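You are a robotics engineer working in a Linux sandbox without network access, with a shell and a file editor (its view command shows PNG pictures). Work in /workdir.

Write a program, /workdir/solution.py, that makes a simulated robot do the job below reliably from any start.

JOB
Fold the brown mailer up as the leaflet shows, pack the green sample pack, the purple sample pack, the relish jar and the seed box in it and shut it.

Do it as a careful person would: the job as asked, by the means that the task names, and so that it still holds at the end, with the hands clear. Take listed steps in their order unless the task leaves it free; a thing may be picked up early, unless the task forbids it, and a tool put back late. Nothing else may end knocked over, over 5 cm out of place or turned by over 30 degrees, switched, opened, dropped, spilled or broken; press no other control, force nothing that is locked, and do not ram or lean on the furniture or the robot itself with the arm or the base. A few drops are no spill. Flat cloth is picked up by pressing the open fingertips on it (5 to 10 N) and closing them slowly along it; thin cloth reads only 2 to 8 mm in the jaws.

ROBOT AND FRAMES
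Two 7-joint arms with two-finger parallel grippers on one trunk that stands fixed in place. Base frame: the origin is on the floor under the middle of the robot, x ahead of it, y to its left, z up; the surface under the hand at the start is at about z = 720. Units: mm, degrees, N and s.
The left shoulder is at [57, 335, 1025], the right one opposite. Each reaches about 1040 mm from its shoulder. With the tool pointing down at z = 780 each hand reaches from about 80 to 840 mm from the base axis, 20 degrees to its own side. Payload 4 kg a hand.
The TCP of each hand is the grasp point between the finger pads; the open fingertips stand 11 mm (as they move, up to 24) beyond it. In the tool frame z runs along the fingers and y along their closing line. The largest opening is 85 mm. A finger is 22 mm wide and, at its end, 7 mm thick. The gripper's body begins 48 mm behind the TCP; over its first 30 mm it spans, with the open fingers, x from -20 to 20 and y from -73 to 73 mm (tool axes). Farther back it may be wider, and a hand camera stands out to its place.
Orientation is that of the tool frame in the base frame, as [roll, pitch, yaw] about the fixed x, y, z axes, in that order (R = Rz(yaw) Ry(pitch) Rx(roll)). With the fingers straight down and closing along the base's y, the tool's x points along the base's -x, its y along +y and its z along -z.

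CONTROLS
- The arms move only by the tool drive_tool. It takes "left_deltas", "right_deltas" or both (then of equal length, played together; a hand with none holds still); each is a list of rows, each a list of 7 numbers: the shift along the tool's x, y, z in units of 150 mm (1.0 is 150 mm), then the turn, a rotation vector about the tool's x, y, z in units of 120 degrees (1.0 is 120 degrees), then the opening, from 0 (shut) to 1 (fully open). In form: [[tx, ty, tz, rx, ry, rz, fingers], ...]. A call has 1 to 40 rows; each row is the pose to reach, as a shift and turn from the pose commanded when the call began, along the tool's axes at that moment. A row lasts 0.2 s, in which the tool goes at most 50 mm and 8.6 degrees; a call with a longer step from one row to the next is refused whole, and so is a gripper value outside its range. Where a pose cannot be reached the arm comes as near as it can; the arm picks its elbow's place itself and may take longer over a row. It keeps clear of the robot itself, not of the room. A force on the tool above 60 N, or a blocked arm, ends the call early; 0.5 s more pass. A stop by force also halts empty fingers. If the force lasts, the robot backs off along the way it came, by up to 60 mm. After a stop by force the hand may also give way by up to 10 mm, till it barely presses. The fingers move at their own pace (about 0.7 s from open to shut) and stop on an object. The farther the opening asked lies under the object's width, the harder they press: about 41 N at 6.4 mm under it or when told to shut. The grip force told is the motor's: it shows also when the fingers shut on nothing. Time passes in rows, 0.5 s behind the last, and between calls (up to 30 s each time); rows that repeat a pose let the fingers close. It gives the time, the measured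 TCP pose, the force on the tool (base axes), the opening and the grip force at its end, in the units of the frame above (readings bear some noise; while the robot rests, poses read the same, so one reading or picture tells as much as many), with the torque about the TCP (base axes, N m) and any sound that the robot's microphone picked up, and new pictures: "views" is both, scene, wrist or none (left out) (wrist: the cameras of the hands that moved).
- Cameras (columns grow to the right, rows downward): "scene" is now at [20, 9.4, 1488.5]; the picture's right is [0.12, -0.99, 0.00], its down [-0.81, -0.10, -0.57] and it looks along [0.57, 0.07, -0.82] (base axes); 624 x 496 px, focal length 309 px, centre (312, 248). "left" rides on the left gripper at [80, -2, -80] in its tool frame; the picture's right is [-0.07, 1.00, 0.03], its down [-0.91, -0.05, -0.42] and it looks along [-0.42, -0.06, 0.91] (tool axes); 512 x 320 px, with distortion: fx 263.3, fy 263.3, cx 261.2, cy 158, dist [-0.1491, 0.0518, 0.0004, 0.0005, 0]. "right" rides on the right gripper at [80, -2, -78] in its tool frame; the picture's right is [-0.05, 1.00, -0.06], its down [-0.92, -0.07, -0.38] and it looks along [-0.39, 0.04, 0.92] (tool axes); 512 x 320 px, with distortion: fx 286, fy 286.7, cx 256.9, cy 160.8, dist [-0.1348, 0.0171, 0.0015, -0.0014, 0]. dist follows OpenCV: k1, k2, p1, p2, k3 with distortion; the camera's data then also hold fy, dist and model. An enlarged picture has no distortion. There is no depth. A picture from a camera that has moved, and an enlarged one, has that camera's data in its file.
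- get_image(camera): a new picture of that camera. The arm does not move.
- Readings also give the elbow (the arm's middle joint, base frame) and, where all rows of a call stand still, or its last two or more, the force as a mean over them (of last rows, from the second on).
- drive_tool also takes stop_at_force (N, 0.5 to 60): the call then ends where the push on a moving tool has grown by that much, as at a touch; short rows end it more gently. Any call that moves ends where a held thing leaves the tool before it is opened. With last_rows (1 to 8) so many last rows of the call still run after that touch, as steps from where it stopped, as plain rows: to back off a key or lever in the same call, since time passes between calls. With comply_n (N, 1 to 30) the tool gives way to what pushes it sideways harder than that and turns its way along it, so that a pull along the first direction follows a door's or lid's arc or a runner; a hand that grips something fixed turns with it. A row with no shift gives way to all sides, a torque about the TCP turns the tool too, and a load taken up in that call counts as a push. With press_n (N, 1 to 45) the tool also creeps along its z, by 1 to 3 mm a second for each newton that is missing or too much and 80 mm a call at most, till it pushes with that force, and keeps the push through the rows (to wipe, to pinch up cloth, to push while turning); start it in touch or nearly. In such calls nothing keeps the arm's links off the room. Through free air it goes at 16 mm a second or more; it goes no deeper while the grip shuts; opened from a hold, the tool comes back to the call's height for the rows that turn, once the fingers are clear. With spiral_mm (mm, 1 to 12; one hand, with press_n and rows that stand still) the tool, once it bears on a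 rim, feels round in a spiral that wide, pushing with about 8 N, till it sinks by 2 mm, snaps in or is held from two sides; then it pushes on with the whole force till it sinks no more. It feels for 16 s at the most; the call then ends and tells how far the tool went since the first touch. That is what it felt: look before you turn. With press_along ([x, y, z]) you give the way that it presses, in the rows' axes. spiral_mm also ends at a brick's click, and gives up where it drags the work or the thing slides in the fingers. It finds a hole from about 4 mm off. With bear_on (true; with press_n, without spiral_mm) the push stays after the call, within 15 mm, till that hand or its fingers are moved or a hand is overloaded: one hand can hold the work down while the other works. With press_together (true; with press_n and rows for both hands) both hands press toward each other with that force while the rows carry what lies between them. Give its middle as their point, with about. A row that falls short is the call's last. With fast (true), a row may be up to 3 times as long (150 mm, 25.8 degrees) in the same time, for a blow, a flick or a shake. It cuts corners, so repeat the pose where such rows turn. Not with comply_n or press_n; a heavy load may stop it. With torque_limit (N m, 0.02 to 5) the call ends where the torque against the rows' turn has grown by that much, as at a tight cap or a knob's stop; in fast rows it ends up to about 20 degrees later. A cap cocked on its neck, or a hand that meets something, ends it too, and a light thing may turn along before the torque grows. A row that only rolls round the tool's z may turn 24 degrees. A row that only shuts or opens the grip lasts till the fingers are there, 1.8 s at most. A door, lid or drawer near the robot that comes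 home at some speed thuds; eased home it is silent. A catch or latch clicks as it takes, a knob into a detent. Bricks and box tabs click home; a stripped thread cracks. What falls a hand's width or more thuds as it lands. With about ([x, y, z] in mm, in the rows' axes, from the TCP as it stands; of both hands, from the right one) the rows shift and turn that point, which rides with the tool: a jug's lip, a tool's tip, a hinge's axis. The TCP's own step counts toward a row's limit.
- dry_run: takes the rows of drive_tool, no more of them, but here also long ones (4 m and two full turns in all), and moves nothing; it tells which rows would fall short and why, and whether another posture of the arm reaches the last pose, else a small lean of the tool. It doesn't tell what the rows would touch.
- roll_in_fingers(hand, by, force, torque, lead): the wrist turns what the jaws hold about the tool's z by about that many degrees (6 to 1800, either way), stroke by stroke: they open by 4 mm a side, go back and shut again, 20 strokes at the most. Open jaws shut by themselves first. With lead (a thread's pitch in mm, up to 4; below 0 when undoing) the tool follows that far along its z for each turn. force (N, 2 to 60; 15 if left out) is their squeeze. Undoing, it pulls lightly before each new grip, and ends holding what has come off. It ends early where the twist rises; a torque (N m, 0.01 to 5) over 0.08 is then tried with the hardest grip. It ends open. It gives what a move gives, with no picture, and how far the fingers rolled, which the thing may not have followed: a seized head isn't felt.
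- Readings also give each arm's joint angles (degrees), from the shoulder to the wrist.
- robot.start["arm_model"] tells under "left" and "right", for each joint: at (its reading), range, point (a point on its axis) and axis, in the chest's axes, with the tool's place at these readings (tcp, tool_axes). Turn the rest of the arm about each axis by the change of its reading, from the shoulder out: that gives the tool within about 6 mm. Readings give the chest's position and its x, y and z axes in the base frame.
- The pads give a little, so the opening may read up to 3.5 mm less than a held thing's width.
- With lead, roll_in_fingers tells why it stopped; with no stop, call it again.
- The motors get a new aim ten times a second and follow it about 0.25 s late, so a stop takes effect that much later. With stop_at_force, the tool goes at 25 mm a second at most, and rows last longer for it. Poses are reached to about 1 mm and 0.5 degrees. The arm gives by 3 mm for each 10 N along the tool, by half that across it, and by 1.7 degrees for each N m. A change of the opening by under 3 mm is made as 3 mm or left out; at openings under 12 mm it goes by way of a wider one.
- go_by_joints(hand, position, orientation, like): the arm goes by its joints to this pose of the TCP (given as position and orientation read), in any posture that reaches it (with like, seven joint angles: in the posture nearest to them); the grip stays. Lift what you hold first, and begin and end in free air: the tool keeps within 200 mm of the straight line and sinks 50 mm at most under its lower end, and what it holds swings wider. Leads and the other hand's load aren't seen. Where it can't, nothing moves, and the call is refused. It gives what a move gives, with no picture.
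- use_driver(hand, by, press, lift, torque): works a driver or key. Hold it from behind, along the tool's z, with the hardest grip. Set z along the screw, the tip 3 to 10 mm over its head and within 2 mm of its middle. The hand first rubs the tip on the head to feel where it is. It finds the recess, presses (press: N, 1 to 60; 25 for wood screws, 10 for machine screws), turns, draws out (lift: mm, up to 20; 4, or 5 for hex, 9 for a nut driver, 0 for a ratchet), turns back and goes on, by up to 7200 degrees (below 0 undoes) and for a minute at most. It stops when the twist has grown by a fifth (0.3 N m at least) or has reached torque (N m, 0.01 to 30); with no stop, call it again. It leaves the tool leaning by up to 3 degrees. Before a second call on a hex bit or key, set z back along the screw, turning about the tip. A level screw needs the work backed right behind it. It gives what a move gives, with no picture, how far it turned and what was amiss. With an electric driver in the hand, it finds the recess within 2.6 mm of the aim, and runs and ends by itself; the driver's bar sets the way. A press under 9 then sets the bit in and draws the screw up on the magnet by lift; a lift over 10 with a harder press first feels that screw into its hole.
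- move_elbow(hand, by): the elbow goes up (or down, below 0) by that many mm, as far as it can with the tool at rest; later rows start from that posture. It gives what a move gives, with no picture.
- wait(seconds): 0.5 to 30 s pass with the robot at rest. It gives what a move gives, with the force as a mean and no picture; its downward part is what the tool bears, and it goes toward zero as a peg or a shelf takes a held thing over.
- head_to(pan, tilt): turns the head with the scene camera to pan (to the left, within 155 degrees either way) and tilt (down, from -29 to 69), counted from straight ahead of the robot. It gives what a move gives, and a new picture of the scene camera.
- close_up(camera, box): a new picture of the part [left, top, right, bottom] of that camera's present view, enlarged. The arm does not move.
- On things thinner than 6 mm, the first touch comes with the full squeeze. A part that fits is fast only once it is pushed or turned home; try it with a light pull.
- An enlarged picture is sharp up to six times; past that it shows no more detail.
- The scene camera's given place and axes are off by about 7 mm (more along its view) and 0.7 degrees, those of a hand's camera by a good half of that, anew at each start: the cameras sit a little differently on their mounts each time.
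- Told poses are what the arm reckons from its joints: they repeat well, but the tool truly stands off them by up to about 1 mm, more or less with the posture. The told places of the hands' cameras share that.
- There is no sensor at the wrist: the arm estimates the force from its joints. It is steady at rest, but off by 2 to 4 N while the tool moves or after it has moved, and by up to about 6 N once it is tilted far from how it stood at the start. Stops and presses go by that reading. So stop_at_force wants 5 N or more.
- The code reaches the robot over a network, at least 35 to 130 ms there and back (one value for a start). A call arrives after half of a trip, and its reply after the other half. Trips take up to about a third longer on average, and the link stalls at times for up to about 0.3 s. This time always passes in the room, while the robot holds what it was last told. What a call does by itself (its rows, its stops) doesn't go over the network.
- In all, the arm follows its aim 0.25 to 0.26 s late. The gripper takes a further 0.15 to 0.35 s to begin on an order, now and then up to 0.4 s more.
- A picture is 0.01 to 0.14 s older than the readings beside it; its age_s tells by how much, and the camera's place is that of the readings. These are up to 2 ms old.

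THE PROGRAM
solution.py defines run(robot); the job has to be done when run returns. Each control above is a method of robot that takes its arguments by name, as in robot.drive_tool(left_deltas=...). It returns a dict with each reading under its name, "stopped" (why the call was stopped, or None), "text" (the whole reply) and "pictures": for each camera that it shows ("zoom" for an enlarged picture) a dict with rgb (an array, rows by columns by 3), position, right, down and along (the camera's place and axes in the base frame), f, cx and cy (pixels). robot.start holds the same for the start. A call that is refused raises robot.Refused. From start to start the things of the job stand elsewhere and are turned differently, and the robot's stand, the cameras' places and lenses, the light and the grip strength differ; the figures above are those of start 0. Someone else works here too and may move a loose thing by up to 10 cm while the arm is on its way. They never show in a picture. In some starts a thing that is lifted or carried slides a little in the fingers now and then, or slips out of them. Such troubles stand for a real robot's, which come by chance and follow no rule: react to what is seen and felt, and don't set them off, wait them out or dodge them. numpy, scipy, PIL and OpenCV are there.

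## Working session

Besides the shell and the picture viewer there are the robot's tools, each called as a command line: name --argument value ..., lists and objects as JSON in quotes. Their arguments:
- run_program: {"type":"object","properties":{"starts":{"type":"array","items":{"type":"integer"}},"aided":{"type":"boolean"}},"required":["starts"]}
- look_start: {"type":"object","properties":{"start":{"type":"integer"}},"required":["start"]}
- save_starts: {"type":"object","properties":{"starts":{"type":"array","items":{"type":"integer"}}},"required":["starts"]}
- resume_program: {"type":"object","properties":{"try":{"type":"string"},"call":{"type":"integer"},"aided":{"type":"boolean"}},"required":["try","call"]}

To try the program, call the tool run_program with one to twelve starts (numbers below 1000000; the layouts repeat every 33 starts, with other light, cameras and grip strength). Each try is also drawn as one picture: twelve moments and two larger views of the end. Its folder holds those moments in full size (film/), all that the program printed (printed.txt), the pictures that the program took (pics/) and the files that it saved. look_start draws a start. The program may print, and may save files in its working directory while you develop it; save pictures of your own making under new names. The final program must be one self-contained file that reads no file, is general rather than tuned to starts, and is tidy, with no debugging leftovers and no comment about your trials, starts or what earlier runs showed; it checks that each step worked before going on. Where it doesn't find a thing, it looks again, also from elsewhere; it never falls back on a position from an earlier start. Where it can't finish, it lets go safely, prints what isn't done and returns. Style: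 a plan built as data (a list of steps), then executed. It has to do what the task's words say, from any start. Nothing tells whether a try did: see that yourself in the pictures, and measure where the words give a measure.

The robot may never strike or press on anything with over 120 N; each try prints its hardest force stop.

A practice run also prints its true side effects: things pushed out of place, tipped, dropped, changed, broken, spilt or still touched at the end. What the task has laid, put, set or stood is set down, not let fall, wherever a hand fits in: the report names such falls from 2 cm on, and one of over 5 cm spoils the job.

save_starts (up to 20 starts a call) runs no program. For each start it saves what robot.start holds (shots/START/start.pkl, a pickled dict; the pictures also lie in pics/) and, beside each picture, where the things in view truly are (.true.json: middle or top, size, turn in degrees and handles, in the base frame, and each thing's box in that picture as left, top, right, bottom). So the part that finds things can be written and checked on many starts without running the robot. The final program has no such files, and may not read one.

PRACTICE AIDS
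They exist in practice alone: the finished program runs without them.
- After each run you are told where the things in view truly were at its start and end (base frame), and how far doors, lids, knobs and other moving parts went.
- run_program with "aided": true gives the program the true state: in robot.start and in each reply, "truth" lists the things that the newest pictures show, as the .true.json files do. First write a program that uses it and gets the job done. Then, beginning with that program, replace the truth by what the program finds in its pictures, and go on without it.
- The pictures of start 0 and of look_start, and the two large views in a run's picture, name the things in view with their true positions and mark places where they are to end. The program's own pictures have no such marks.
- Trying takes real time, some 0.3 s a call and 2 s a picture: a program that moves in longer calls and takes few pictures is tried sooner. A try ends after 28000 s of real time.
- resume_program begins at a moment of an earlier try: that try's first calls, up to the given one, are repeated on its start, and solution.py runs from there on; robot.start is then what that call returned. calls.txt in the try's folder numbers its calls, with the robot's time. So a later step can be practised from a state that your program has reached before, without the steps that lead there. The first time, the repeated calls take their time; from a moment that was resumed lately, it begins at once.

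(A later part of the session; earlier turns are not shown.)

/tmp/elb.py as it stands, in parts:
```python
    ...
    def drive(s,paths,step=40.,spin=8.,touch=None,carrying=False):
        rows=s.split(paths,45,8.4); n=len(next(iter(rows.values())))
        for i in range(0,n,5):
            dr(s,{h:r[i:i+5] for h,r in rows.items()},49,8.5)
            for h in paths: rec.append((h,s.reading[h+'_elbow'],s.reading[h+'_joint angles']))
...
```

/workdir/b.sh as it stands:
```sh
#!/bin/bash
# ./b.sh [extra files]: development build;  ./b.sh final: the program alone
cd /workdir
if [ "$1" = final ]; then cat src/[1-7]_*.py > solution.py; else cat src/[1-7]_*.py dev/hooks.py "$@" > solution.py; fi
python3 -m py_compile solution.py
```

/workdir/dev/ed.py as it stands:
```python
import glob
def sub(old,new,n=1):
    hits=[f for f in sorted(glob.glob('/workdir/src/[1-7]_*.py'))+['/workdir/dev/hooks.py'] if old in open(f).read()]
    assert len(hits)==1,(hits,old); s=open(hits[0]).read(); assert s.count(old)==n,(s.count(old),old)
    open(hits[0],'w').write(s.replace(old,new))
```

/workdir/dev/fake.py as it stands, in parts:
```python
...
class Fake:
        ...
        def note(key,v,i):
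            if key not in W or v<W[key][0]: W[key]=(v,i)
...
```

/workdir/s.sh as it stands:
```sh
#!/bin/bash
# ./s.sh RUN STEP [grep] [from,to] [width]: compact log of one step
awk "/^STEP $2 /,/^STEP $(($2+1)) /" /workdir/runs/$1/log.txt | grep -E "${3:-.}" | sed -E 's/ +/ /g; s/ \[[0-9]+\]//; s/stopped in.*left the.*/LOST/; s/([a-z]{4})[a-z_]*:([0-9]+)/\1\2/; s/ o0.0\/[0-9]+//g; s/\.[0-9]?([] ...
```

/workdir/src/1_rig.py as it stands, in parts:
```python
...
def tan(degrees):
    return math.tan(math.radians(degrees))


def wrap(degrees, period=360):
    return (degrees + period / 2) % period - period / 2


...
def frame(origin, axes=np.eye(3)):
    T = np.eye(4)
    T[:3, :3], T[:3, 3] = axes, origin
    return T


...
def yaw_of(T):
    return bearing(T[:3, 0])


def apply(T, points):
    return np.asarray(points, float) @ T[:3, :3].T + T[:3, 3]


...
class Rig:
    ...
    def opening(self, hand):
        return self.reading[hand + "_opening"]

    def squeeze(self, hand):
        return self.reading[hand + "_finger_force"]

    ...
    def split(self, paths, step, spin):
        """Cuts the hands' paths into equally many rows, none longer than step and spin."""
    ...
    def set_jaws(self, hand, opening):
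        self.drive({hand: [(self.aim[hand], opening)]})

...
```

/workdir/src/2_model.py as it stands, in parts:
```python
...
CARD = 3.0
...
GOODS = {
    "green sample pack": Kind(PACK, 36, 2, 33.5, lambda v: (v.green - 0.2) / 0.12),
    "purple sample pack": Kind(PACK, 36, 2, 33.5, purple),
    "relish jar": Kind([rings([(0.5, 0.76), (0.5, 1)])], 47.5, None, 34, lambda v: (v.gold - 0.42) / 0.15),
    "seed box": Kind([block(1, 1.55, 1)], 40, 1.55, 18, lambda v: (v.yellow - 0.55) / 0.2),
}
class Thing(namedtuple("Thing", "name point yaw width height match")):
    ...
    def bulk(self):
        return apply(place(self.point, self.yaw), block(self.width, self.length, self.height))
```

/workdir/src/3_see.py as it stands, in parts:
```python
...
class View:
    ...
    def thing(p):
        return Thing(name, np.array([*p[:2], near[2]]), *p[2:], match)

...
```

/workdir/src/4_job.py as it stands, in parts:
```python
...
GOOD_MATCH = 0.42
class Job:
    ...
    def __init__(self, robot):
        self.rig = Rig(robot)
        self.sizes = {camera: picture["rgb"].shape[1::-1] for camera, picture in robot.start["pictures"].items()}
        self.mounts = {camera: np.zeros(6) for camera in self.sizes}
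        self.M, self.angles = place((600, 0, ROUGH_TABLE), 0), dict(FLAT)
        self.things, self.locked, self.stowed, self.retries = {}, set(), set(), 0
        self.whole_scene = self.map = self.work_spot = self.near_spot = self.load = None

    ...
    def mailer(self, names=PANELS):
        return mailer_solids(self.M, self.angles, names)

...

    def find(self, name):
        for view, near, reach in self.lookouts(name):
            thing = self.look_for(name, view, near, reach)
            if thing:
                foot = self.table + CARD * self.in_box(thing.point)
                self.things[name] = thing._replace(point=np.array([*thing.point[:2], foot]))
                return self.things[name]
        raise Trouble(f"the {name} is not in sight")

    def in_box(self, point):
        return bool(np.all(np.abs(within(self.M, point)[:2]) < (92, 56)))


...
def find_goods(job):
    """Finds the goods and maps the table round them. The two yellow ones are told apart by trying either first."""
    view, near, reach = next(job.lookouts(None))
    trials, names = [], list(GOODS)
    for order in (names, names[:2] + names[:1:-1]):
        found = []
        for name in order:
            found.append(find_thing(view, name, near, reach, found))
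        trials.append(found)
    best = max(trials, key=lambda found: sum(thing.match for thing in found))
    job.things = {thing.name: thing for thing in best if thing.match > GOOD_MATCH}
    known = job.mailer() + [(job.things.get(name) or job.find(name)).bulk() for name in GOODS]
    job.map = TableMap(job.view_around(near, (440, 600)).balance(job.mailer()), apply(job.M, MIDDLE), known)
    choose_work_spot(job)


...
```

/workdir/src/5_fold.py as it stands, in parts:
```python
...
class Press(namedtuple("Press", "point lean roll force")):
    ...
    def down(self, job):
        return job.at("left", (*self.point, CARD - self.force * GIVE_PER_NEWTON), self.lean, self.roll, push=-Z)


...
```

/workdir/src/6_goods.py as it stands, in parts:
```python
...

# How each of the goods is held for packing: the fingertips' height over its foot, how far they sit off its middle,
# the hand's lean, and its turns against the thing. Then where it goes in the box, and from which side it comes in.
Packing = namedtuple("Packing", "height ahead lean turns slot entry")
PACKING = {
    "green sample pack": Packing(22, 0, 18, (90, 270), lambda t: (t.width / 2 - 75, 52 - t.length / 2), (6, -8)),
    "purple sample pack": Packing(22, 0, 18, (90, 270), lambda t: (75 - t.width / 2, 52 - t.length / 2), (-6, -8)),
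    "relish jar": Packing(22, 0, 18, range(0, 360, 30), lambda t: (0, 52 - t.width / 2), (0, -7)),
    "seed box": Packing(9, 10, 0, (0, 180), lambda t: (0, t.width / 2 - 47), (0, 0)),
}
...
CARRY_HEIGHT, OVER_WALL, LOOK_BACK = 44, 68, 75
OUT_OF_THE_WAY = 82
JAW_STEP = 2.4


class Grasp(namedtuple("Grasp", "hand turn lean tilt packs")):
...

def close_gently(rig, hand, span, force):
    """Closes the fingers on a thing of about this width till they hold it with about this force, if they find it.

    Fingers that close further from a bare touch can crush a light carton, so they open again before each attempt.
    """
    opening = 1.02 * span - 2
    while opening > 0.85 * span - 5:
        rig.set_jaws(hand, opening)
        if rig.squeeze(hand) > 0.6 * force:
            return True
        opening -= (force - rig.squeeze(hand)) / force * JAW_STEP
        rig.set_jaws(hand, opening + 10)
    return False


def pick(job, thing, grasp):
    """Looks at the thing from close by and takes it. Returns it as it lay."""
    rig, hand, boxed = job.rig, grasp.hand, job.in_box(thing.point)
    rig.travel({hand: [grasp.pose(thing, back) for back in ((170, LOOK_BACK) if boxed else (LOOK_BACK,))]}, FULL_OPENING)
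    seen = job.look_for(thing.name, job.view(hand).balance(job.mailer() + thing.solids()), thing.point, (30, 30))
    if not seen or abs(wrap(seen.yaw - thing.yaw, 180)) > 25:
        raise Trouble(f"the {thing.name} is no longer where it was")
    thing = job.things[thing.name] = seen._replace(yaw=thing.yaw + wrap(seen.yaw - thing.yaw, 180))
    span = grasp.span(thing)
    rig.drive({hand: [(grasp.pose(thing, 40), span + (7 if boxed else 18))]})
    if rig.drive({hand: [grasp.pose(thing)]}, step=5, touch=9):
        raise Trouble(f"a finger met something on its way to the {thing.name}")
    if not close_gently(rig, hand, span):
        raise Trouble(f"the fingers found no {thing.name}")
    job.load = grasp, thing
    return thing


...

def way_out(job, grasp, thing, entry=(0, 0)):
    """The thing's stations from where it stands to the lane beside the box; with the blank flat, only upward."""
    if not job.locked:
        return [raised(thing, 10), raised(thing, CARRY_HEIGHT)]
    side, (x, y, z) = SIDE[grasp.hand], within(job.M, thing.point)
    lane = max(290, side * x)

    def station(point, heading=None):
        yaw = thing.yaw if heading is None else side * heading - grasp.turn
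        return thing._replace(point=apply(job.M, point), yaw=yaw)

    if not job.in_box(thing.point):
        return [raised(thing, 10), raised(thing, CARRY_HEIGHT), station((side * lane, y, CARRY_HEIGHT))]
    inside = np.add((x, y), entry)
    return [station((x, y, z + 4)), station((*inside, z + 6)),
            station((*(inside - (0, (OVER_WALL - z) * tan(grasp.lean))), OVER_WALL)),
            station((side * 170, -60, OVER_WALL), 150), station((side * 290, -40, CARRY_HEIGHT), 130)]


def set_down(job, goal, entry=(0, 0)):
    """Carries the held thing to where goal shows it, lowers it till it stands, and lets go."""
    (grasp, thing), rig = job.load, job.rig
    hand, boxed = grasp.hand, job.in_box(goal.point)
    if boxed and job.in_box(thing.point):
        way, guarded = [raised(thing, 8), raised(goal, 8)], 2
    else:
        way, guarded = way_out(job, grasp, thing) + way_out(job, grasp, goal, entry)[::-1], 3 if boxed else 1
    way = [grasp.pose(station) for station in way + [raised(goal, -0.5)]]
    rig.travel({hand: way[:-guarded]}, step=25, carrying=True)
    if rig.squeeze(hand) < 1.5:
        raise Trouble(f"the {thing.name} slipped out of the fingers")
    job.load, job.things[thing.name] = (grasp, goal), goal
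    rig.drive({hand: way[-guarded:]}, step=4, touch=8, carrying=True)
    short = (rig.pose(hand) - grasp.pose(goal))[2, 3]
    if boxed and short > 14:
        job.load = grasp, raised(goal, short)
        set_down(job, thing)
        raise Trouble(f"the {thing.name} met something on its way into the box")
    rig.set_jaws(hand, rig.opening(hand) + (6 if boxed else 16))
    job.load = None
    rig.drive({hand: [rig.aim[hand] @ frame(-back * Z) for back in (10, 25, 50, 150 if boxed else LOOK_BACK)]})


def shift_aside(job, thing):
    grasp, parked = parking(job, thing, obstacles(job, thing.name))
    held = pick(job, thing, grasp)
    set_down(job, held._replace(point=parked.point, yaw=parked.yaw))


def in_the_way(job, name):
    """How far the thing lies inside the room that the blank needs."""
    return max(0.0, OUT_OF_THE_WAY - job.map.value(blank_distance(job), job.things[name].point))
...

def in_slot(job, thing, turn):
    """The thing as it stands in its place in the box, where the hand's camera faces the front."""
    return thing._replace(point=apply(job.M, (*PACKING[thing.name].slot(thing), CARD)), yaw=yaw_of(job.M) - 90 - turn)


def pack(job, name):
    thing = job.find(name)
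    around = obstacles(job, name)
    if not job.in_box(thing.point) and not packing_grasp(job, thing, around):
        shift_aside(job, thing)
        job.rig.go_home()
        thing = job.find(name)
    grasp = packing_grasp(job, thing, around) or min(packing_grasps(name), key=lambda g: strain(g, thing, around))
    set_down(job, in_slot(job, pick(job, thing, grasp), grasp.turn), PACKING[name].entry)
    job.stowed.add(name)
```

```bash
cd /workdir && cat > /tmp/e.py <<'EOF'
import sys,re; sys.path.insert(0,'/workdir/dev')
from ed import sub
s=open('/workdir/src/6_goods.py').read()
old=s[s.index('def close_gently'):s.index('def pick(')]
sub(old,'''def close_on(rig, hand, opening):
    """Closes the fingers to this opening, or a little further if they do not hold there. Tells whether they do.

    Fingers that creep on from a bare touch can crush a light carton, so each attempt is one move from well open.
    """
    for further in (0, 2.5, 5):
        rig.set_jaws(hand, opening - further)
        if rig.squeeze(hand) > 3.5:
            return True
        rig.set_jaws(hand, opening + 10)
    return False


''')
sub('JAW_STEP = 2.4\n','DEEP_LANE, SHALLOW = 30, 9\n')
sub('if not close_gently(rig, hand, span):','if not close_on(rig, hand, span - PACKING[thing.name].pinch):')
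sub('''# How each of the goods is held for packing: the fingertips' height over its foot, how far they sit off its middle,
# the hand's lean, and its turns against the thing. Then where it goes in the box, and from which side it comes in.
Packing = namedtuple("Packing", "height ahead lean turns slot entry")
''','''# How each of the goods is held for packing: how far the fingers close under its width, their tips' height over its
# foot, how far they sit off its middle, the hand's lean, and its turns against the thing. Then where it goes in the
# box, and how far in front of that place it comes down.
Packing = namedtuple("Packing", "pinch height ahead lean turns slot entry")
''')
sub("Packing(22, 0, 18, (90, 270), lambda t: (t.width / 2 - 75, 52 - t.length / 2), (6, -8))","Packing(3.6, 13, 0, 18, (90, 270), lambda t: (t.width / 2 - 76, 52 - t.length / 2), 8)")
sub("Packing(22, 0, 18, (90, 270), lambda t: (75 - t.width / 2, 52 - t.length / 2), (-6, -8))","Packing(3.6, 13, 0, 18, (90, 270), lambda t: (76 - t.width / 2, 52 - t.length / 2), 8)")
sub("Packing(22, 0, 18, range(0, 360, 30), lambda t: (0, 52 - t.width / 2), (0, -7))","Packing(2, 22, 0, 18, range(0, 360, 30), lambda t: (0, 52 - t.width / 2), 7)")
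sub("Packing(9, 10, 0, (0, 180), lambda t: (0, t.width / 2 - 47), (0, 0))","Packing(3.6, 8, 10, 0, (0, 180), lambda t: (0, t.width / 2 - 47), 0)")
sub("def way_out(job, grasp, thing, entry=(0, 0)):","def way_out(job, grasp, thing):")
sub('''    inside = np.add((x, y), entry)
    return [station((x, y, z + 4)), station((*inside, z + 6)),
            station((*(inside - (0, (OVER_WALL - z) * tan(grasp.lean))), OVER_WALL)),
''','''    entry = y - PACKING[thing.name].entry
    return [station((x, y, z + 4)), station((x, entry, z + 6)),
            station((x, entry - (OVER_WALL - z) * tan(grasp.lean), OVER_WALL)),
''')
sub('''def set_down(job, goal, entry=(0, 0)):
    """Carries the held thing to where goal shows it, lowers it till it stands, and lets go."""
''','''def set_down(job, goal, nudge=0.0):
    """Carries the held thing to where goal shows it, lowers it till it stands, and lets go.

    With nudge, the opened fingers then rise a little and slide it that far along the box.
    """
''')
sub("way_out(job, grasp, goal, entry)[::-1]","way_out(job, grasp, goal)[::-1]")
sub('''    rig.set_jaws(hand, rig.opening(hand) + (6 if boxed else 16))
    job.load = None
''','''    rig.set_jaws(hand, rig.opening(hand) + (5 if boxed else 16))
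    job.load = None
    if nudge:
        across = nudge * job.M[:3, 0]
        job.things[thing.name] = goal._replace(point=goal.point + across)
        rig.drive({hand: [frame(SHALLOW * Z + share * across) @ rig.aim[hand] for share in (0, 1)]}, step=5)
''')
sub('''    set_down(job, in_slot(job, pick(job, thing, grasp), grasp.turn), PACKING[name].entry)
''','''    held = pick(job, thing, grasp)
    x, y = PACKING[name].slot(held)
    # The knuckles fit between the side walls only near the box's middle. In the box, the hand's camera faces the front.
    lane = np.clip(x, -DEEP_LANE, DEEP_LANE)
    set_down(job, held._replace(point=apply(job.M, (lane, y, CARD)), yaw=yaw_of(job.M) - 90 - grasp.turn), x - lane)
''')
s=open('/workdir/src/6_goods.py').read()
sub(s[s.index('def in_slot'):s.index('def pack(')],'')
sub('''    thing = job.things[thing.name] = seen._replace(yaw=thing.yaw + wrap(seen.yaw - thing.yaw, 180))
''','''    thing = job.note(seen._replace(yaw=thing.yaw + wrap(seen.yaw - thing.yaw, 180)))
''')
sub('''                self.things[name] = thing._replace(point=np.array([*thing.point[:2], foot]))
                return self.things[name]
''','''                return self.note(thing._replace(point=np.array([*thing.point[:2], foot])))
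''')
sub('''    def find(self, name):
''','''    def note(self, thing):
        """Keeps where a thing was seen. Its width is taken from all sightings of it and of its like."""
        widths = self.widths.setdefault(thing.name.split()[-1], [])
        if not self.in_box(thing.point):
            widths.append(thing.width)
        self.things[thing.name] = thing._replace(width=np.median(widths or [thing.width]))
        return self.things[thing.name]

    def find(self, name):
''')
sub('''    job.things = {thing.name: thing for thing in best if thing.match > GOOD_MATCH}
    known = job.mailer() + [(job.things.get(name) or job.find(name)).bulk() for name in GOODS]
''','''    job.things = {thing.name: thing for thing in best if thing.match > GOOD_MATCH}
    known = job.mailer() + [job.find(name).bulk() for name in GOODS]
''')
sub("self.things, self.locked, self.stowed, self.retries = {}, set(), set(), 0","self.things, self.widths, self.locked, self.stowed, self.retries = {}, {}, set(), set(), 0")
EOF
python3 /tmp/e.py; ./b.sh; grep -m2 "out of reach," runs/043_start1/log.txt | cut -c1-330;  ./s.sh 043_start8 17 "curl|press|LOC" 3,20 130; ./s.sh 043_start8 21 "SEE|pic[0-9]" 1,14 100
```

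```text
  #98 [193] pry:931 r[48.4 291.8 81.5] F[0 -2 1] o0.0/28  right hand out of reach, approached as far as the arm can: row 14 (row 14: joint 4 at its end (1 is at the shoulder); short by 6.0 mm and 1.0 degrees)
  #101 [198] let_go:1495 r[49.3 291.1 110.4] F[0 -1 -1] o0.0/28  right hand out of reach, approached as far as the arm can: row 3 (row 3: joint 4 at its end (1 is at the shoulder); short by 14.0 mm and 0.0 degrees)
 #285 pres1086 r[93 -7 23] F[0 -2 1] o30.1/0 M=492,-59,716y-92t0 RiW=99
 #286 pres1087 r[95 -15 79] F[0 -1 1] o30.1/0 
 #287 pres1090 r[96 -8 72] F[1 -1 0] 
 #288 pres1093 r[94 -7 61] F[5 -8 38] M=493,-59,716y-92t0 RWt=89 RiW=91 RoW=91
 #289 pres1094 r[95 -8 70] F[0 -1 0] M=492,-59,716y-92t0 RWt=88 RoW=90
 #290 pres1095 r[110 -25 111] F[1 -1 0] 
 LOC [ 1 -0 0] edge0.92 RoW=91(90)
 #345 look729 pic45 
 SEE seed s [ 479 -384] y90 w36 m0.73 err[-0 0] y0 w-0.8
 #347 pick1298 pic46 
 SEE seed r [ 485 -374] y50 w38 m0.41 err[ 5 10] y-40 w1.9
 #353 loca706 pic47 
 #354 look729 pic48 
 SEE seed s [ 479 -384] y90 w36 m0.73 err[-0 0] y0 w-0.8
 #355 look729 pic49 
 SEE seed s [ 479 -384] y90 w36 m0.73 err[-0 0] y0 w-0.8
 #357 pick1298 pic50 
 SEE seed r [ 486 -374] y49 w39 m0.42 err[ 6 10] y-41 w2.3
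 #363 loca706 pic51 
 #364 look729 pic52 
 SEE seed s [ 479 -384] y90 w36 m0.73 err[-0 0] y0 w-0.8
```

```bash
cd /workdir && wc -l src/*.py && cat src/1_rig.py src/2_model.py
```

```text
  264 src/1_rig.py
  108 src/2_model.py
  263 src/3_see.py
  191 src/4_job.py
  386 src/5_fold.py
  209 src/6_goods.py
  137 src/7_plan.py
 1558 total
"""Folds a mailer up from its flat blank, packs four goods in it and shuts it.

Card springs back, so each fold is taken well past its angle and held there while the other hand keeps the mailer
in place. After every step both hands leave the view, and a model of the mailer or of the goods is fitted to a new
picture to check the step. The plan is the list of steps at the end of this file. Units: mm, degrees, N and s.
"""
import contextlib
import itertools
import math
import re
from collections import namedtuple

import cv2
import numpy as np
from scipy.spatial import cKDTree
from scipy.spatial.transform import Rotation

# ---------------------------------------------------------------------------------------------------- geometry

X, Y, Z = np.eye(3)


def cos(degrees):
    return math.cos(math.radians(degrees))


def sin(degrees):
    return math.sin(math.radians(degrees))


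def tan(degrees):
    return math.tan(math.radians(degrees))


def wrap(degrees, period=360):
    return (degrees + period / 2) % period - period / 2


def bearing(v):
    return math.degrees(math.atan2(v[1], v[0]))


def unit(v):
    return np.asarray(v, float) / np.linalg.norm(v)


def rotation(vector):
    return cv2.Rodrigues(np.radians(np.asarray(vector, float)))[0]


def frame(origin, axes=np.eye(3)):
    T = np.eye(4)
    T[:3, :3], T[:3, 3] = axes, origin
    return T


def place(point, yaw):
    return frame(point, rotation(yaw * Z))


def yaw_of(T):
    return bearing(T[:3, 0])


def apply(T, points):
    return np.asarray(points, float) @ T[:3, :3].T + T[:3, 3]


def within(T, points):
    """The points as seen from the frame T."""
    return apply(np.linalg.inv(T), points)


def turn_between(A, B):
    return Rotation.from_matrix(A[:3, :3].T @ B[:3, :3]).as_rotvec(degrees=True)


def blend(A, B, share):
    return frame(A[:3, 3] + share * (B - A)[:3, 3], A[:3, :3] @ rotation(share * turn_between(A, B)))


# ---------------------------------------------------------------------------------------------------- the arms

HANDS = ("left", "right")
SIDE = {"left": -1, "right": 1}
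OTHER = {"left": "right", "right": "left"}
SHOULDER = {hand: np.array([57.0, -335 * side, 1025]) for hand, side in SIDE.items()}
FULL_OPENING, WRIST_BEHIND_TCP = 85.0, 310.0
FINGER_HALF_WIDTH, FINGER_THICKNESS = 11.0, 6.5
HANGING = np.diag([1.0, -1.0, -1.0])


def tip_reach(opening):
    """How far the fingertips stand beyond the TCP at this opening."""
    return math.sqrt(57.0 ** 2 - (opening / 2 - 6.2) ** 2) - 33.0


def tool_pose(tip, along, camera_side, opening):
    """The pose with the fingertips at tip, the fingers pointing along and the hand's camera toward camera_side."""
    x = unit(camera_side - along * np.dot(camera_side, along))
    return frame(tip - along * tip_reach(opening), np.column_stack([x, np.cross(along, x), along]))


def swing_to(along):
    """The rotation vector that tips a hanging tool into this direction."""
    axis = np.array([along[1], -along[0], 0.0])
    size = np.linalg.norm(axis)
    return axis / max(size, 1e-9) * math.degrees(math.atan2(size, -along[2]))


def middle_heading(hand, point):
    """Where the hand's camera faces when the wrist's roll is in the middle of its range."""
    return bearing(point - SHOULDER[hand]) + 25 * SIDE[hand]


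def posture(hand, T):
    """A pose as position, swing and heading; the heading is counted within the range of that hand's wrist."""
    swing, middle = swing_to(T[:3, 2]), middle_heading(hand, T[:3, 3])
    return np.r_[T[:3, 3], swing[:2], middle + wrap(bearing(rotation(-swing) @ T[:3, 0]) - middle)]


def from_posture(p):
    return frame(p[:3], rotation([p[3], p[4], 0]) @ rotation(p[5] * Z) @ HANGING)


def leaning(tip, heading, lean, opening, tilt=0):
    """The pose whose camera faces heading; the hand leans toward its camera, and tilts along its closing line."""
    axes = rotation(heading * Z) @ rotation(tilt * X) @ rotation(lean * Y) @ HANGING
    return frame(tip - axes[:, 2] * tip_reach(opening), axes)


HOME = {hand: from_posture([400, -330 * side, 1090, 0, 0, 110 * side]) for hand, side in SIDE.items()}
HOME_JOINTS = [-45, 30, -70, 100, 30, 85, 65]


def ease(hand, T):
    """The margin, in about mm, by which the arm holds this pose while the other hand is at home."""
    wrist, outward = apply(T, -WRIST_BEHIND_TCP * Z), unit((T[:3, 3] - SHOULDER[hand]) * [1, 1, 0])
    stretch = np.linalg.norm(wrist - SHOULDER[hand])
    roll = posture(hand, T)[5] - middle_heading(hand, T[:3, 3])
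    return min(712 - stretch, stretch - 280, 3 * (145 - abs(roll)), 400 * (T[:3, 2] @ outward + sin(20)),
               np.linalg.norm((wrist - HOME[OTHER[hand]][:3, 3])[:2]) - 190)


class Trouble(Exception):
    """Something did not go as planned."""


class Rig:
    """The robot, driven through absolute tool poses."""

    def __init__(self, robot):
        self.robot, self.reading, self.clicks = robot, robot.start, 0
        self.aim = {hand: self.pose(hand) for hand in HANDS}
        self.jaws = {hand: self.opening(hand) for hand in HANDS}

    def pose(self, hand):
        axes = Rotation.from_euler("xyz", self.reading[hand + "_orientation"], degrees=True).as_matrix()
        return frame(self.reading[hand + "_position"], axes)

    def opening(self, hand):
        return self.reading[hand + "_opening"]

    def squeeze(self, hand):
        return self.reading[hand + "_finger_force"]

    def tip(self, hand):
        return apply(self.pose(hand), Z * tip_reach(self.opening(hand)))

    def call(self, control, **arguments):
        try:
            reply = getattr(self.robot, control)(**arguments)
        except self.robot.Refused as refusal:
            raise Trouble(f"{control} was refused: {refusal}")
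        self.reading = {**self.reading, **reply}
        self.clicks += sum(line.count("click") for line in reply["text"].splitlines() if line.startswith("heard"))
        return reply

    def wait(self, seconds):
        self.call("wait", seconds=seconds)

    def row(self, hand, pose, opening):
        return [*map(float, within(self.aim[hand], pose[:3, 3]) / 150),
                *map(float, turn_between(self.aim[hand], pose) / 120), float(np.clip(opening / FULL_OPENING, 0, 1))]

    def split(self, paths, step, spin):
        """Cuts the hands' paths into equally many rows, none longer than step and spin."""
        rows = {hand: [(self.aim[hand], self.jaws[hand])] for hand in paths}
        for i in range(max(map(len, paths.values()))):
            legs = {}
            for hand, path in paths.items():
                station = path[min(i, len(path) - 1)]
                legs[hand] = rows[hand][-1] + (station if isinstance(station, tuple) else (station, rows[hand][-1][1]))
            length = max(max(np.linalg.norm((B - A)[:3, 3]) / step, np.linalg.norm(turn_between(A, B)) / spin)
                         for A, _, B, _ in legs.values())
            shares = np.linspace(0, 1, max(1, math.ceil(length - 1e-6)) + 1)[1:]
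            for hand, (A, a, B, b) in legs.items():
                rows[hand] += [(blend(A, B, s), a + (b - a) * s) for s in shares]
        return {hand: r[1:] for hand, r in rows.items()}

    def drive(self, paths, step=40.0, spin=8.0, touch=None, carrying=False):
        """Leads each hand through its stations, in step with the other. Tells whether a touch ended the move.

        A station is a pose, or a pose with the opening to have there. step and spin are per row.
        """
        rows, options = self.split(paths, step, spin), {"stop_at_force": touch} if touch else {}
        first, total = 0, len(next(iter(rows.values())))
        while first < total:
            part = {hand: r[first:first + 40] for hand, r in rows.items()}
            reply = self.call("drive_tool", **{hand + "_deltas": [self.row(hand, *station) for station in p]
                                               for hand, p in part.items()}, **options)
            stopped = reply["stopped"] or ("a pose was out of reach" if "out of reach" in reply["text"] else None)
            for hand, p in part.items():
                self.aim[hand], self.jaws[hand] = p[-1]
            if not stopped:
                first += 40
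                continue
            self.aim.update({hand: self.pose(hand) for hand in (HANDS if "measured" in stopped else part)})
            if touch and "as much as was asked" in stopped:
                return True
            if carrying or "left the tool" not in stopped:
                raise Trouble(stopped)
            # Card that slides off an empty finger is told like a lost load, so the move goes on from that row.
            row = re.search(r"row (\d+)", stopped)
            first = min(first + (int(row.group(1)) - 1 if row else 39), total - 1)
        return False

    def travel(self, goals, opening=None, step=44.0, carrying=False):
        """Moves through free air along lists of poses; each wrist rolls the way round that its joint allows."""
        if opening is not None:
            self.jaws.update(dict.fromkeys(goals, opening))
        paths = {hand: [posture(hand, self.aim[hand])] for hand in goals}
        for i in range(max(map(len, goals.values()))):
            legs = {hand: (paths[hand][-1], posture(hand, g[min(i, len(g) - 1)])) for hand, g in goals.items()}
            length = max(max(np.linalg.norm((b - a)[:3]) / step, np.linalg.norm((b - a)[3:]) / 8.2)
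                         for a, b in legs.values())
            for hand, (a, b) in legs.items():
                paths[hand] += list(np.linspace(a, b, max(1, math.ceil(length)) + 1)[1:])
        self.drive({hand: [from_posture(p) for p in path[1:]] for hand, path in paths.items()}, 49, 8.5,
                   carrying=carrying)

    def set_jaws(self, hand, opening):
        self.drive({hand: [(self.aim[hand], opening)]})

    def reset_arm(self, hand):
        """Brings an arm that is high over the table home by its joints, with its elbow up."""
        orientation = Rotation.from_matrix(HOME[hand][:3, :3]).as_euler("xyz", degrees=True)
        for detour in (70 * Z, 120 * X, 100 * SIDE[hand] * Y, None):
            try:
                self.call("go_by_joints", hand=hand, position=HOME[hand][:3, 3].tolist(),
                          orientation=orientation.tolist(), like=HOME_JOINTS)
                break
            except Trouble:
                self.travel({hand: [HOME[hand] if detour is None else frame(detour) @ HOME[hand]]})
        self.aim[hand] = HOME[hand]

    def go_home(self):
        away = [hand for hand in HANDS if self.aim[hand] is not HOME[hand]]
        if away:
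            self.travel({hand: [HOME[hand]] for hand in away})
        for hand in away:
            self.reset_arm(hand)


# ---------------------------------------------------------------------------------------------------- the things

CARD = 3.0
Panel = namedtuple("Panel", "parent hinge outward outline cut")


def both_sides(half):
    return half + [(-x, y) for x, y in reversed(half)]


def make_panels():
    """The flat blank in the mailer's frame: the origin is under the middle of the base, and y runs toward the lid.

    A panel extends outward from its hinge on its parent. cut is the edge that faces up when the panel stands.
    """
    ear = [(96.5, 59.5), (143, 59.5), (146.5, 63), (146.5, 96), (123, 110), (96.5, 111.5)]
    wing = [(87.5, 117), (100, 121), (112, 130.5), (124, 144.5), (135, 162), (135, 199), (87.5, 216.5)]
    tuck = [(82.5, 224.2), (82.5, 255.5), (80, 265.5), (72.5, 273), (62.5, 275.5)]
    panels = {
        "base": Panel(None, (0, 0), (0, 1), both_sides([(98, -56.5), (98, 56.5)]), []),
        "front wall": Panel("base", (0, -56.5), (0, -1), both_sides([(96.5, -114), (96.5, -56.5)]),
                            both_sides([(96.5, -114)])),
        "back wall": Panel("base", (0, 56.5), (0, 1), both_sides([(96.5, 56.5), (96.5, 114.5)]), []),
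        "lid": Panel("back wall", (0, 114.5), (0, 1), both_sides([(87.5, 114.5), (87.5, 224.2)]), []),
        "tuck flap": Panel("lid", (0, 224.2), (0, 1), both_sides(tuck), both_sides(tuck[-1:])),
    }
    for hand, side in SIDE.items():
        for name, parent, hinge, outline, cut_corners in (
                ("front ear", "front wall", 95, [(x, -y) for x, y in ear], 3),
                ("back ear", "back wall", 95, ear, 3),
                ("lid wing", "lid", 87, wing, 2),
                ("outer wall", "base", 98.2, [(98.2, -58), (156.3, -58), (156.3, 58), (98.2, 58)], 0),
                ("wall top", hand + " outer wall", 156.3, [(156.3, -54), (163.1, -54), (163.1, 54), (156.3, 54)], 0),
                ("inner wall", hand + " wall top", 163.1, [(163.1, -54), (217.5, -51), (217.5, 51), (163.1, 54)], 0)):
            outline = [(side * x, y) for x, y in outline]
            panels[f"{hand} {name}"] = Panel(parent, (side * hinge, 0), (side, 0), outline, outline[::-1][:cut_corners])
    return panels


PANELS = make_panels()
FLAT = dict.fromkeys(PANELS, 0.0)
SLABS = {name: np.array([(x, y, z) for x, y in panel.outline for z in (0, CARD)]) for name, panel in PANELS.items()}
MIDDLE = np.array([0, 45.0, 0])
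LID_LOW = 30  # From this angle on, the scene camera sees the lid against the box alone.


def panel_frames(M, angles):
    """For each panel, the motion from its place in the flat blank to where these angles put it in a mailer at M."""
    frames = {"base": M}
    for name, panel in PANELS.items():
        if panel.parent:
            pivot = np.array([*panel.hinge, CARD / 2])
            axes = rotation(np.array([panel.outward[1], -panel.outward[0], 0]) * angles[name])
            frames[name] = frames[panel.parent] @ frame(pivot - axes @ pivot, axes)
    return frames


def mailer_solids(M, angles, names=PANELS):
    """The mailer as convex solids, each given by its corners."""
    frames = panel_frames(M, angles)
    return [apply(frames[name], SLABS[name]) for name in names]


def block(width, length, height):
    return np.array([(x * width / 2, y * length / 2, z) for x in (-1, 1) for y in (-1, 1) for z in (0, height)])


def rings(levels, y=0.0):
    return np.array([(radius * cos(a), y + radius * sin(a), z) for radius, z in levels for a in range(0, 360, 15)])


def purple(view):
    """Dark, but neither brown like shaded card nor green."""
    return np.minimum(np.minimum((view.dark - 0.9) / 0.2, 0.9) - 12 * view.yellow, (0.15 - view.green) / 0.1)


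# A kind's shape is what shows its colour, in units of its width and height, with x across the width. length is
# in widths, or None for a round thing. The sizes are rough ones that the pictures refine.
Kind = namedtuple("Kind", "shape width length height colour")
PACK = [block(1, 2, 0.5), np.vstack([block(1, 0.36, 0.88), block(0.85, 0.36, 1)])] + [
    rings([(0.44 * cos(a), 0.52 + 0.46 * sin(a)) for a in range(0, 90, 20)], y) for y in (-0.47, 0.47)]
GOODS = {
    "green sample pack": Kind(PACK, 36, 2, 33.5, lambda v: (v.green - 0.2) / 0.12),
    "purple sample pack": Kind(PACK, 36, 2, 33.5, purple),
    "relish jar": Kind([rings([(0.5, 0.76), (0.5, 1)])], 47.5, None, 34, lambda v: (v.gold - 0.42) / 0.15),
    "seed box": Kind([block(1, 1.55, 1)], 40, 1.55, 18, lambda v: (v.yellow - 0.55) / 0.2),
}


class Thing(namedtuple("Thing", "name point yaw width height match")):
    """One of the goods as it was seen: point is the middle of its foot, match how well the picture showed it."""

    @property
    def length(self):
        return self.width * (GOODS[self.name].length or 1)

    def solids(self):
        T = place(self.point, self.yaw)
        return [apply(T, solid * [self.width, self.width, self.height]) for solid in GOODS[self.name].shape]

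    def body(self):
        corners = np.vstack(self.solids())
        return np.vstack([corners, corners * [1, 1, 0] + self.point[2] * Z])

    def bulk(self):
        return apply(place(self.point, self.yaw), block(self.width, self.length, self.height))
```

```bash
cd /workdir && cat src/3_see.py
```

```text
# ---------------------------------------------------------------------------------------------------- pictures

def filled(outlines, shape):
    mask = np.zeros(shape, np.uint8)
    for corners in outlines:
        cv2.fillConvexPoly(mask, cv2.convexHull(np.round(corners * 16).astype(np.int32)), 1, shift=4)
    return mask


def distance_from(mask):
    return cv2.distanceTransform((mask == 0).astype(np.uint8), cv2.DIST_L2, 5)


def sample(image, pixels, outside=0.0):
    return cv2.remap(image, pixels.astype(np.float32), None, cv2.INTER_LINEAR, borderValue=outside)


class View:
    """A picture with its camera. mount is how that camera truly sits against its told pose."""

    def __init__(self, picture, camera, mount):
        self.camera, self.mount = camera, mount
        self.told = frame(picture["position"], np.column_stack([picture[k] for k in ("right", "down", "along")]))
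        self.focus, self.centre = picture["f"], np.array([picture["cx"], picture["cy"]])
        self.logs = np.log(cv2.GaussianBlur(picture["rgb"].astype(np.float32), (0, 0), 0.8) + 8)
        self.shape = self.logs.shape[:2]

    def pose(self, mount=None):
        mount = self.mount if mount is None else mount
        return self.told @ frame(mount[:3], rotation(mount[3:]))

    def project(self, solids, mount=None):
        inverse = np.linalg.inv(self.pose(mount))
        seen = [apply(inverse, points) for points in solids]
        return [self.centre + self.focus * p[..., :2] / np.maximum(p[..., 2:], 20) for p in seen]

    def cover(self, solids):
        return filled(self.project(solids), self.shape) > 0

    def balance(self, solids):
        """Counts all colours from that of the table, which is taken from around these solids."""
        cover = self.cover(solids)
        around = ~cover & (distance_from(cover) < 60)
        table = np.median(self.logs[around if around.any() else ~around], axis=0)
        red, green, blue = np.moveaxis(self.logs - table, -1, 0)
        self.yellow, self.gold, self.green = (red + green) / 2 - blue, green - blue, green - red
        self.dark = -(red + green + blue) / 3
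        brown = self.yellow - 0.7 * self.green + 0.15 * np.clip(self.dark, 0, 0.8)
        level = np.clip(np.median(brown[cover]) / 2 if cover.any() else 0, 0.13, 0.25)
        self.card = np.clip((brown / level - 1) / 0.8, -1, 1).astype(np.float32)
        flutes = cv2.morphologyEx(self.dark, cv2.MORPH_TOPHAT, np.ones((1, 7), np.uint8))
        self.cut = cv2.GaussianBlur(np.clip(flutes / 0.14, 0, 1), (0, 0), 1.2)
        return self


def table_grid(middle, reach, cell):
    steps = [np.arange(-(r // cell), r // cell + 1) * cell for r in reach]
    return np.stack(np.meshgrid(*steps, [0.0], indexing="ij"), -1)[:, :, 0] + middle


def search(view, evidence, solids_at, near, reach, yaws, cell, clutter=None):
    """Where, within reach of a point on the table, a shape's outline matches best: (match from 0 to 1, point, yaw).

    evidence runs from -1 to 1 and should be high inside the outline; clutter should be low just outside it.
    """
    eye, best = view.pose()[:3, 3], (0.0, np.array(near, float), yaws[0])
    for _ in range(2):
        spot, matches = best[1], []
        shadows = [[((eye + (s - eye) * (spot[2] - eye[2]) / (s[:, 2:] - eye[2]) - spot) / cell)[:, 1::-1]
                    for s in solids_at(spot, yaw)] for yaw in yaws]
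        half = int(max(np.abs(s).max() for shadow in shadows for s in shadow)) + 6
        grid = table_grid(near, np.add(reach, half * cell), cell)
        pixels = view.project([grid])[0]
        inner, outer = sample(evidence, pixels), sample(evidence if clutter is None else clutter, pixels)
        for yaw, shadow in zip(yaws, shadows):
            inside = filled([s + half for s in shadow], (2 * half + 1,) * 2) > 0
            means = [cv2.matchTemplate(image, (mask / mask.sum()).astype(np.float32), cv2.TM_CCORR)
                     for image, mask in ((inner, inside), (outer, ~inside & (distance_from(inside) <= 4)))]
            _, match, _, (column, row) = cv2.minMaxLoc((means[0] - means[1]) / 2)
            matches.append((match, grid[row + half, column + half], yaw))
        best = max(matches, key=lambda m: m[0])
    return best


def rim(outlines, shape):
    """Marks along the outer rim of some outlines: the two corners that each lies between, its share, its normal."""
    marks, first = [], 0
    for corners in outlines:
        hull = cv2.convexHull(corners.astype(np.float32), returnPoints=False)[:, 0]
        for a, b in zip(hull, np.roll(hull, -1)):
            side = corners[b] - corners[a]
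            length = np.linalg.norm(side)
            count = min(int(length / 3 + 0.7), 200)
            marks += [(first + a, first + b, (k + 0.5) / count, side[1] / length, -side[0] / length)
                      for k in range(count)]
        first += len(corners)
    marks = np.array(marks).reshape(-1, 5)
    beyond = on_rim(marks, outlines)[:, None] + marks[:, None, 3:] * np.array([[1.5], [3], [6]])
    return marks[sample(filled(outlines, shape).astype(np.float32), beyond, 1.0).max(axis=1) < 0.5]


def on_rim(marks, outlines):
    corners = np.vstack(outlines)
    return corners[marks[:, 0].astype(int)] * (1 - marks[:, 2:3]) + corners[marks[:, 1].astype(int)] * marks[:, 2:3]


def fit(sights, guess, spread, reaches=(14, 9, 5, 4, 4)):
    """Adjusts values till the outlines that they give lie on the edges seen. Returns them and the share that does.

    A sight is an evidence picture with the function that draws the outlines in it. spread is how far each value
    may be expected to lie from the guess.
    """
    guess, spread = np.array(guess, float), np.array(spread, float)
    values, on_edge = guess.copy(), 0.0
    for reach in reaches:
        slopes, misses, steps = [], [], np.arange(-reach, reach, 0.125)
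        for evidence, draw in sights:
            outlines = draw(values)
            marks = rim(outlines, evidence.shape)
            if not len(marks):
                continue
            points, normals = on_rim(marks, outlines), marks[:, 3:]
            profiles = np.cumsum(sample(evidence, points[:, None] + normals[:, None] * steps[:, None]), axis=1)
            misses.append(np.where(profiles.max(axis=1) > 1, steps[profiles.argmax(axis=1)], reach))
            slopes.append(np.column_stack([((on_rim(marks, draw(values + nudge)) - points) * normals).sum(axis=1) * 100
                                           for nudge in np.diag(spread / 100)]))
        if not slopes:
            break
        slopes, misses = np.vstack(slopes), np.concatenate(misses)
        weights = found = np.abs(misses) < reach - 0.5
        for scale in (reach / 2, reach / 4, 1.0, 1.0):
            weighted = slopes.T * weights * 0.3
            change = np.linalg.solve(weighted @ slopes + np.eye(len(guess)),
                                     weighted @ misses - (values - guess) / spread)
            left = misses - slopes @ change
            weights = found / (1 + (left / scale) ** 2) ** 2
        values, on_edge = values + change * spread, float(np.mean(found & (np.abs(left) < 2)))
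    return values, on_edge


def calibrate(views, M):
    """How the cameras truly sit on their mounts and where the flat blank lies, from several views of it."""
    cameras = sorted({view.camera for view in views})
    spread = [20, 20, 3] + [s * (1 if camera == "scene" else 0.6) for camera in cameras for s in (4, 4, 6, .4, .4, .4)]

    def sight(view):
        first = 3 + 6 * cameras.index(view.camera)
        return view.card, lambda p: view.project(mailer_solids(place((*p[:2], M[2, 3]), p[2]), FLAT), p[first:first + 6])

    values, on_edge = fit([sight(view) for view in views], [*M[:2, 3], yaw_of(M)] + [0] * 6 * len(cameras), spread,
                          reaches=(40, 28, 20, 12, 6, 4, 4))
    return dict(zip(cameras, values[3:].reshape(-1, 6))), place((*values[:2], M[2, 3]), values[2]), on_edge


def fit_mailer(views, M, angles):
    """The mailer's frame that suits the views, with small changes to the angles of the panels that stand free."""
    free = []
    if angles["back wall"] <= 20:
        free = ["tuck flap"] if angles["tuck flap"] else []
    elif angles["lid"] < LID_LOW:
        boxed = any(angles[f"{hand} outer wall"] >= 80 for hand in HANDS)
        free = ["lid" if boxed else "back wall", "tuck flap"] + [f"{hand} lid wing" for hand in HANDS]
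    for hand in HANDS:
        if 10 < angles[f"{hand} outer wall"] < 80:
            free += [f"{hand} outer wall", f"{hand} inner wall"]

    def state(p):
        return place((*p[:2], M[2, 3]), p[2]), {**angles, **dict(zip(free, p[3:]))}

    values, on_edge = fit([(view.card, lambda p, view=view: view.project(mailer_solids(*state(p)))) for view in views],
                          [*M[:2, 3], yaw_of(M)] + [angles[name] for name in free], [8, 8, 4] + [4] * len(free))
    return (*state(values), on_edge)


def panel_angle(views, M, angles, name):
    """The angle of one panel at which the outline holds the most card and its cut edge lies on dark flutes."""
    corners = [(*corner, CARD / 2) for corner in PANELS[name].cut]
    cut = np.array([p for a, b in zip(corners, corners[1:]) for p in np.linspace(a, b, int(math.dist(a, b)))])

    def agreement(angle):
        trial = {**angles, name: angle}
        total = -0.5 * abs(angle - angles[name])
        for view in views:
            total += view.card[view.cover(mailer_solids(M, trial))].sum()
            if corners:
                total += 5 * sample(view.cut, view.project([apply(panel_frames(M, trial)[name], cut[None])])[0]).sum()
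        return total

    low, high = (-66, 132) if name.endswith(("ear", "wing")) else (0, 93) if name == "lid" else (0, 120)
    rough = max(range(low, high + 1, 3), key=agreement)
    return float(max(range(max(low, rough - 2), min(high, rough + 2) + 1), key=agreement))


def find_thing(view, name, near, reach, others=(), screens=()):
    """The best likeness of one of the goods within reach of a point. others are left aside; screens may hide it."""
    kind, hidden = GOODS[name], view.cover(screens)
    taken = distance_from(view.cover([other.body() for other in others])) <= 2

    def likeness(paleness):
        colour = np.clip(kind.colour(view) + paleness, -1, 1)
        clutter = np.maximum(colour, np.clip(np.minimum((view.dark - 0.7) / 0.2, -2 * view.card), -1, 0))
        colour[hidden], clutter[hidden] = 0.002, -0.75
        colour[taken] = clutter[taken] = -1
        return (*search(view, colour, lambda p, yaw: Thing(name, p, yaw, kind.width, kind.height, 0).solids(), near,
                        reach, range(0, 180, 15) if kind.length else [0], 3.0, clutter), colour)

    match, point, yaw, evidence = max(map(likeness, (0, 0.6)), key=lambda found: found[0])

    def thing(p):
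        return Thing(name, np.array([*p[:2], near[2]]), *p[2:], match)

    values, _ = fit([(evidence, lambda p: view.project(thing(p).solids()))],
                    [*point[:2], yaw, kind.width, kind.height], [6, 6, 12, 3, 2.5])
    return thing(values)


class TableMap:
    """The table from above: the room that is free round each cell, and where other things stand on it."""

    CELL = 5.0

    def __init__(self, view, start, known):
        self.grid = table_grid((620, 0, start[2]), (440, 640), self.CELL)
        colours = cv2.GaussianBlur(np.dstack([view.dark, 2 * view.yellow, 2 * view.green]), (0, 0), 0.8)
        edges = np.sqrt((cv2.Sobel(colours, -1, 1, 0) ** 2 + cv2.Sobel(colours, -1, 0, 1) ** 2).sum(axis=-1)) / 8
        edges[distance_from(view.cover(known)) <= 6] = 0
        edges = sample(cv2.dilate(edges, np.ones((3, 3), np.uint8)), view.project([self.grid])[0], 1.0)
        # Edges that nowhere lead away from the known things are those of their shadows.
        marks = cv2.connectedComponents((edges > 0.05).astype(np.uint8))[1]
        busy = np.isin(marks, marks[(marks > 0) & (self.distance_from(known) > 55)])
        faint = (edges > 0.03) & (distance_from(self.patch(busy, start)) * self.CELL < 35)
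        beyond = self.beyond_rims(faint, np.vstack(known))
        top = self.patch(busy | beyond, start)
        self.room = distance_from(busy | beyond) * self.CELL * top
        self.clutter = self.grid[busy & (filled([np.argwhere(top)[:, ::-1]], top.shape) > 0)]

    def patch(self, busy, start):
        """The free cells that are joined to the start by more than a narrow gap."""
        patches = cv2.connectedComponents((distance_from(busy) * self.CELL > 20).astype(np.uint8))[1]
        return patches == self.value(patches, start)

    def beyond_rims(self, edges, points):
        """The cells beyond the table's front and sides: long straight edges that have all the points on one side."""
        beyond = np.zeros_like(edges)
        lines = cv2.HoughLines(edges.astype(np.uint8), 1, math.radians(0.5), int(420 / self.CELL))
        for offset, angle in [] if lines is None else lines[:, 0]:
            for sign in (-1, 1):
                outward = sign * np.array([math.cos(angle), math.sin(angle)])
                if outward[1] < 0.5 and (self.cells(points) @ outward).max() < sign * offset + 4:
                    beyond |= self.cells(self.grid) @ outward > sign * offset
        return beyond

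    def cells(self, points):
        return ((np.asarray(points) - self.grid[0, 0]) / self.CELL)[..., 1::-1]

    def value(self, layer, points):
        column, row = np.clip(np.round(self.cells(points)), 0, np.array(layer.shape[::-1]) - 1).astype(int).T
        return layer[row, column]

    def distance_from(self, solids):
        return distance_from(filled([self.cells(solid) for solid in solids], self.grid.shape[:2])) * self.CELL
```

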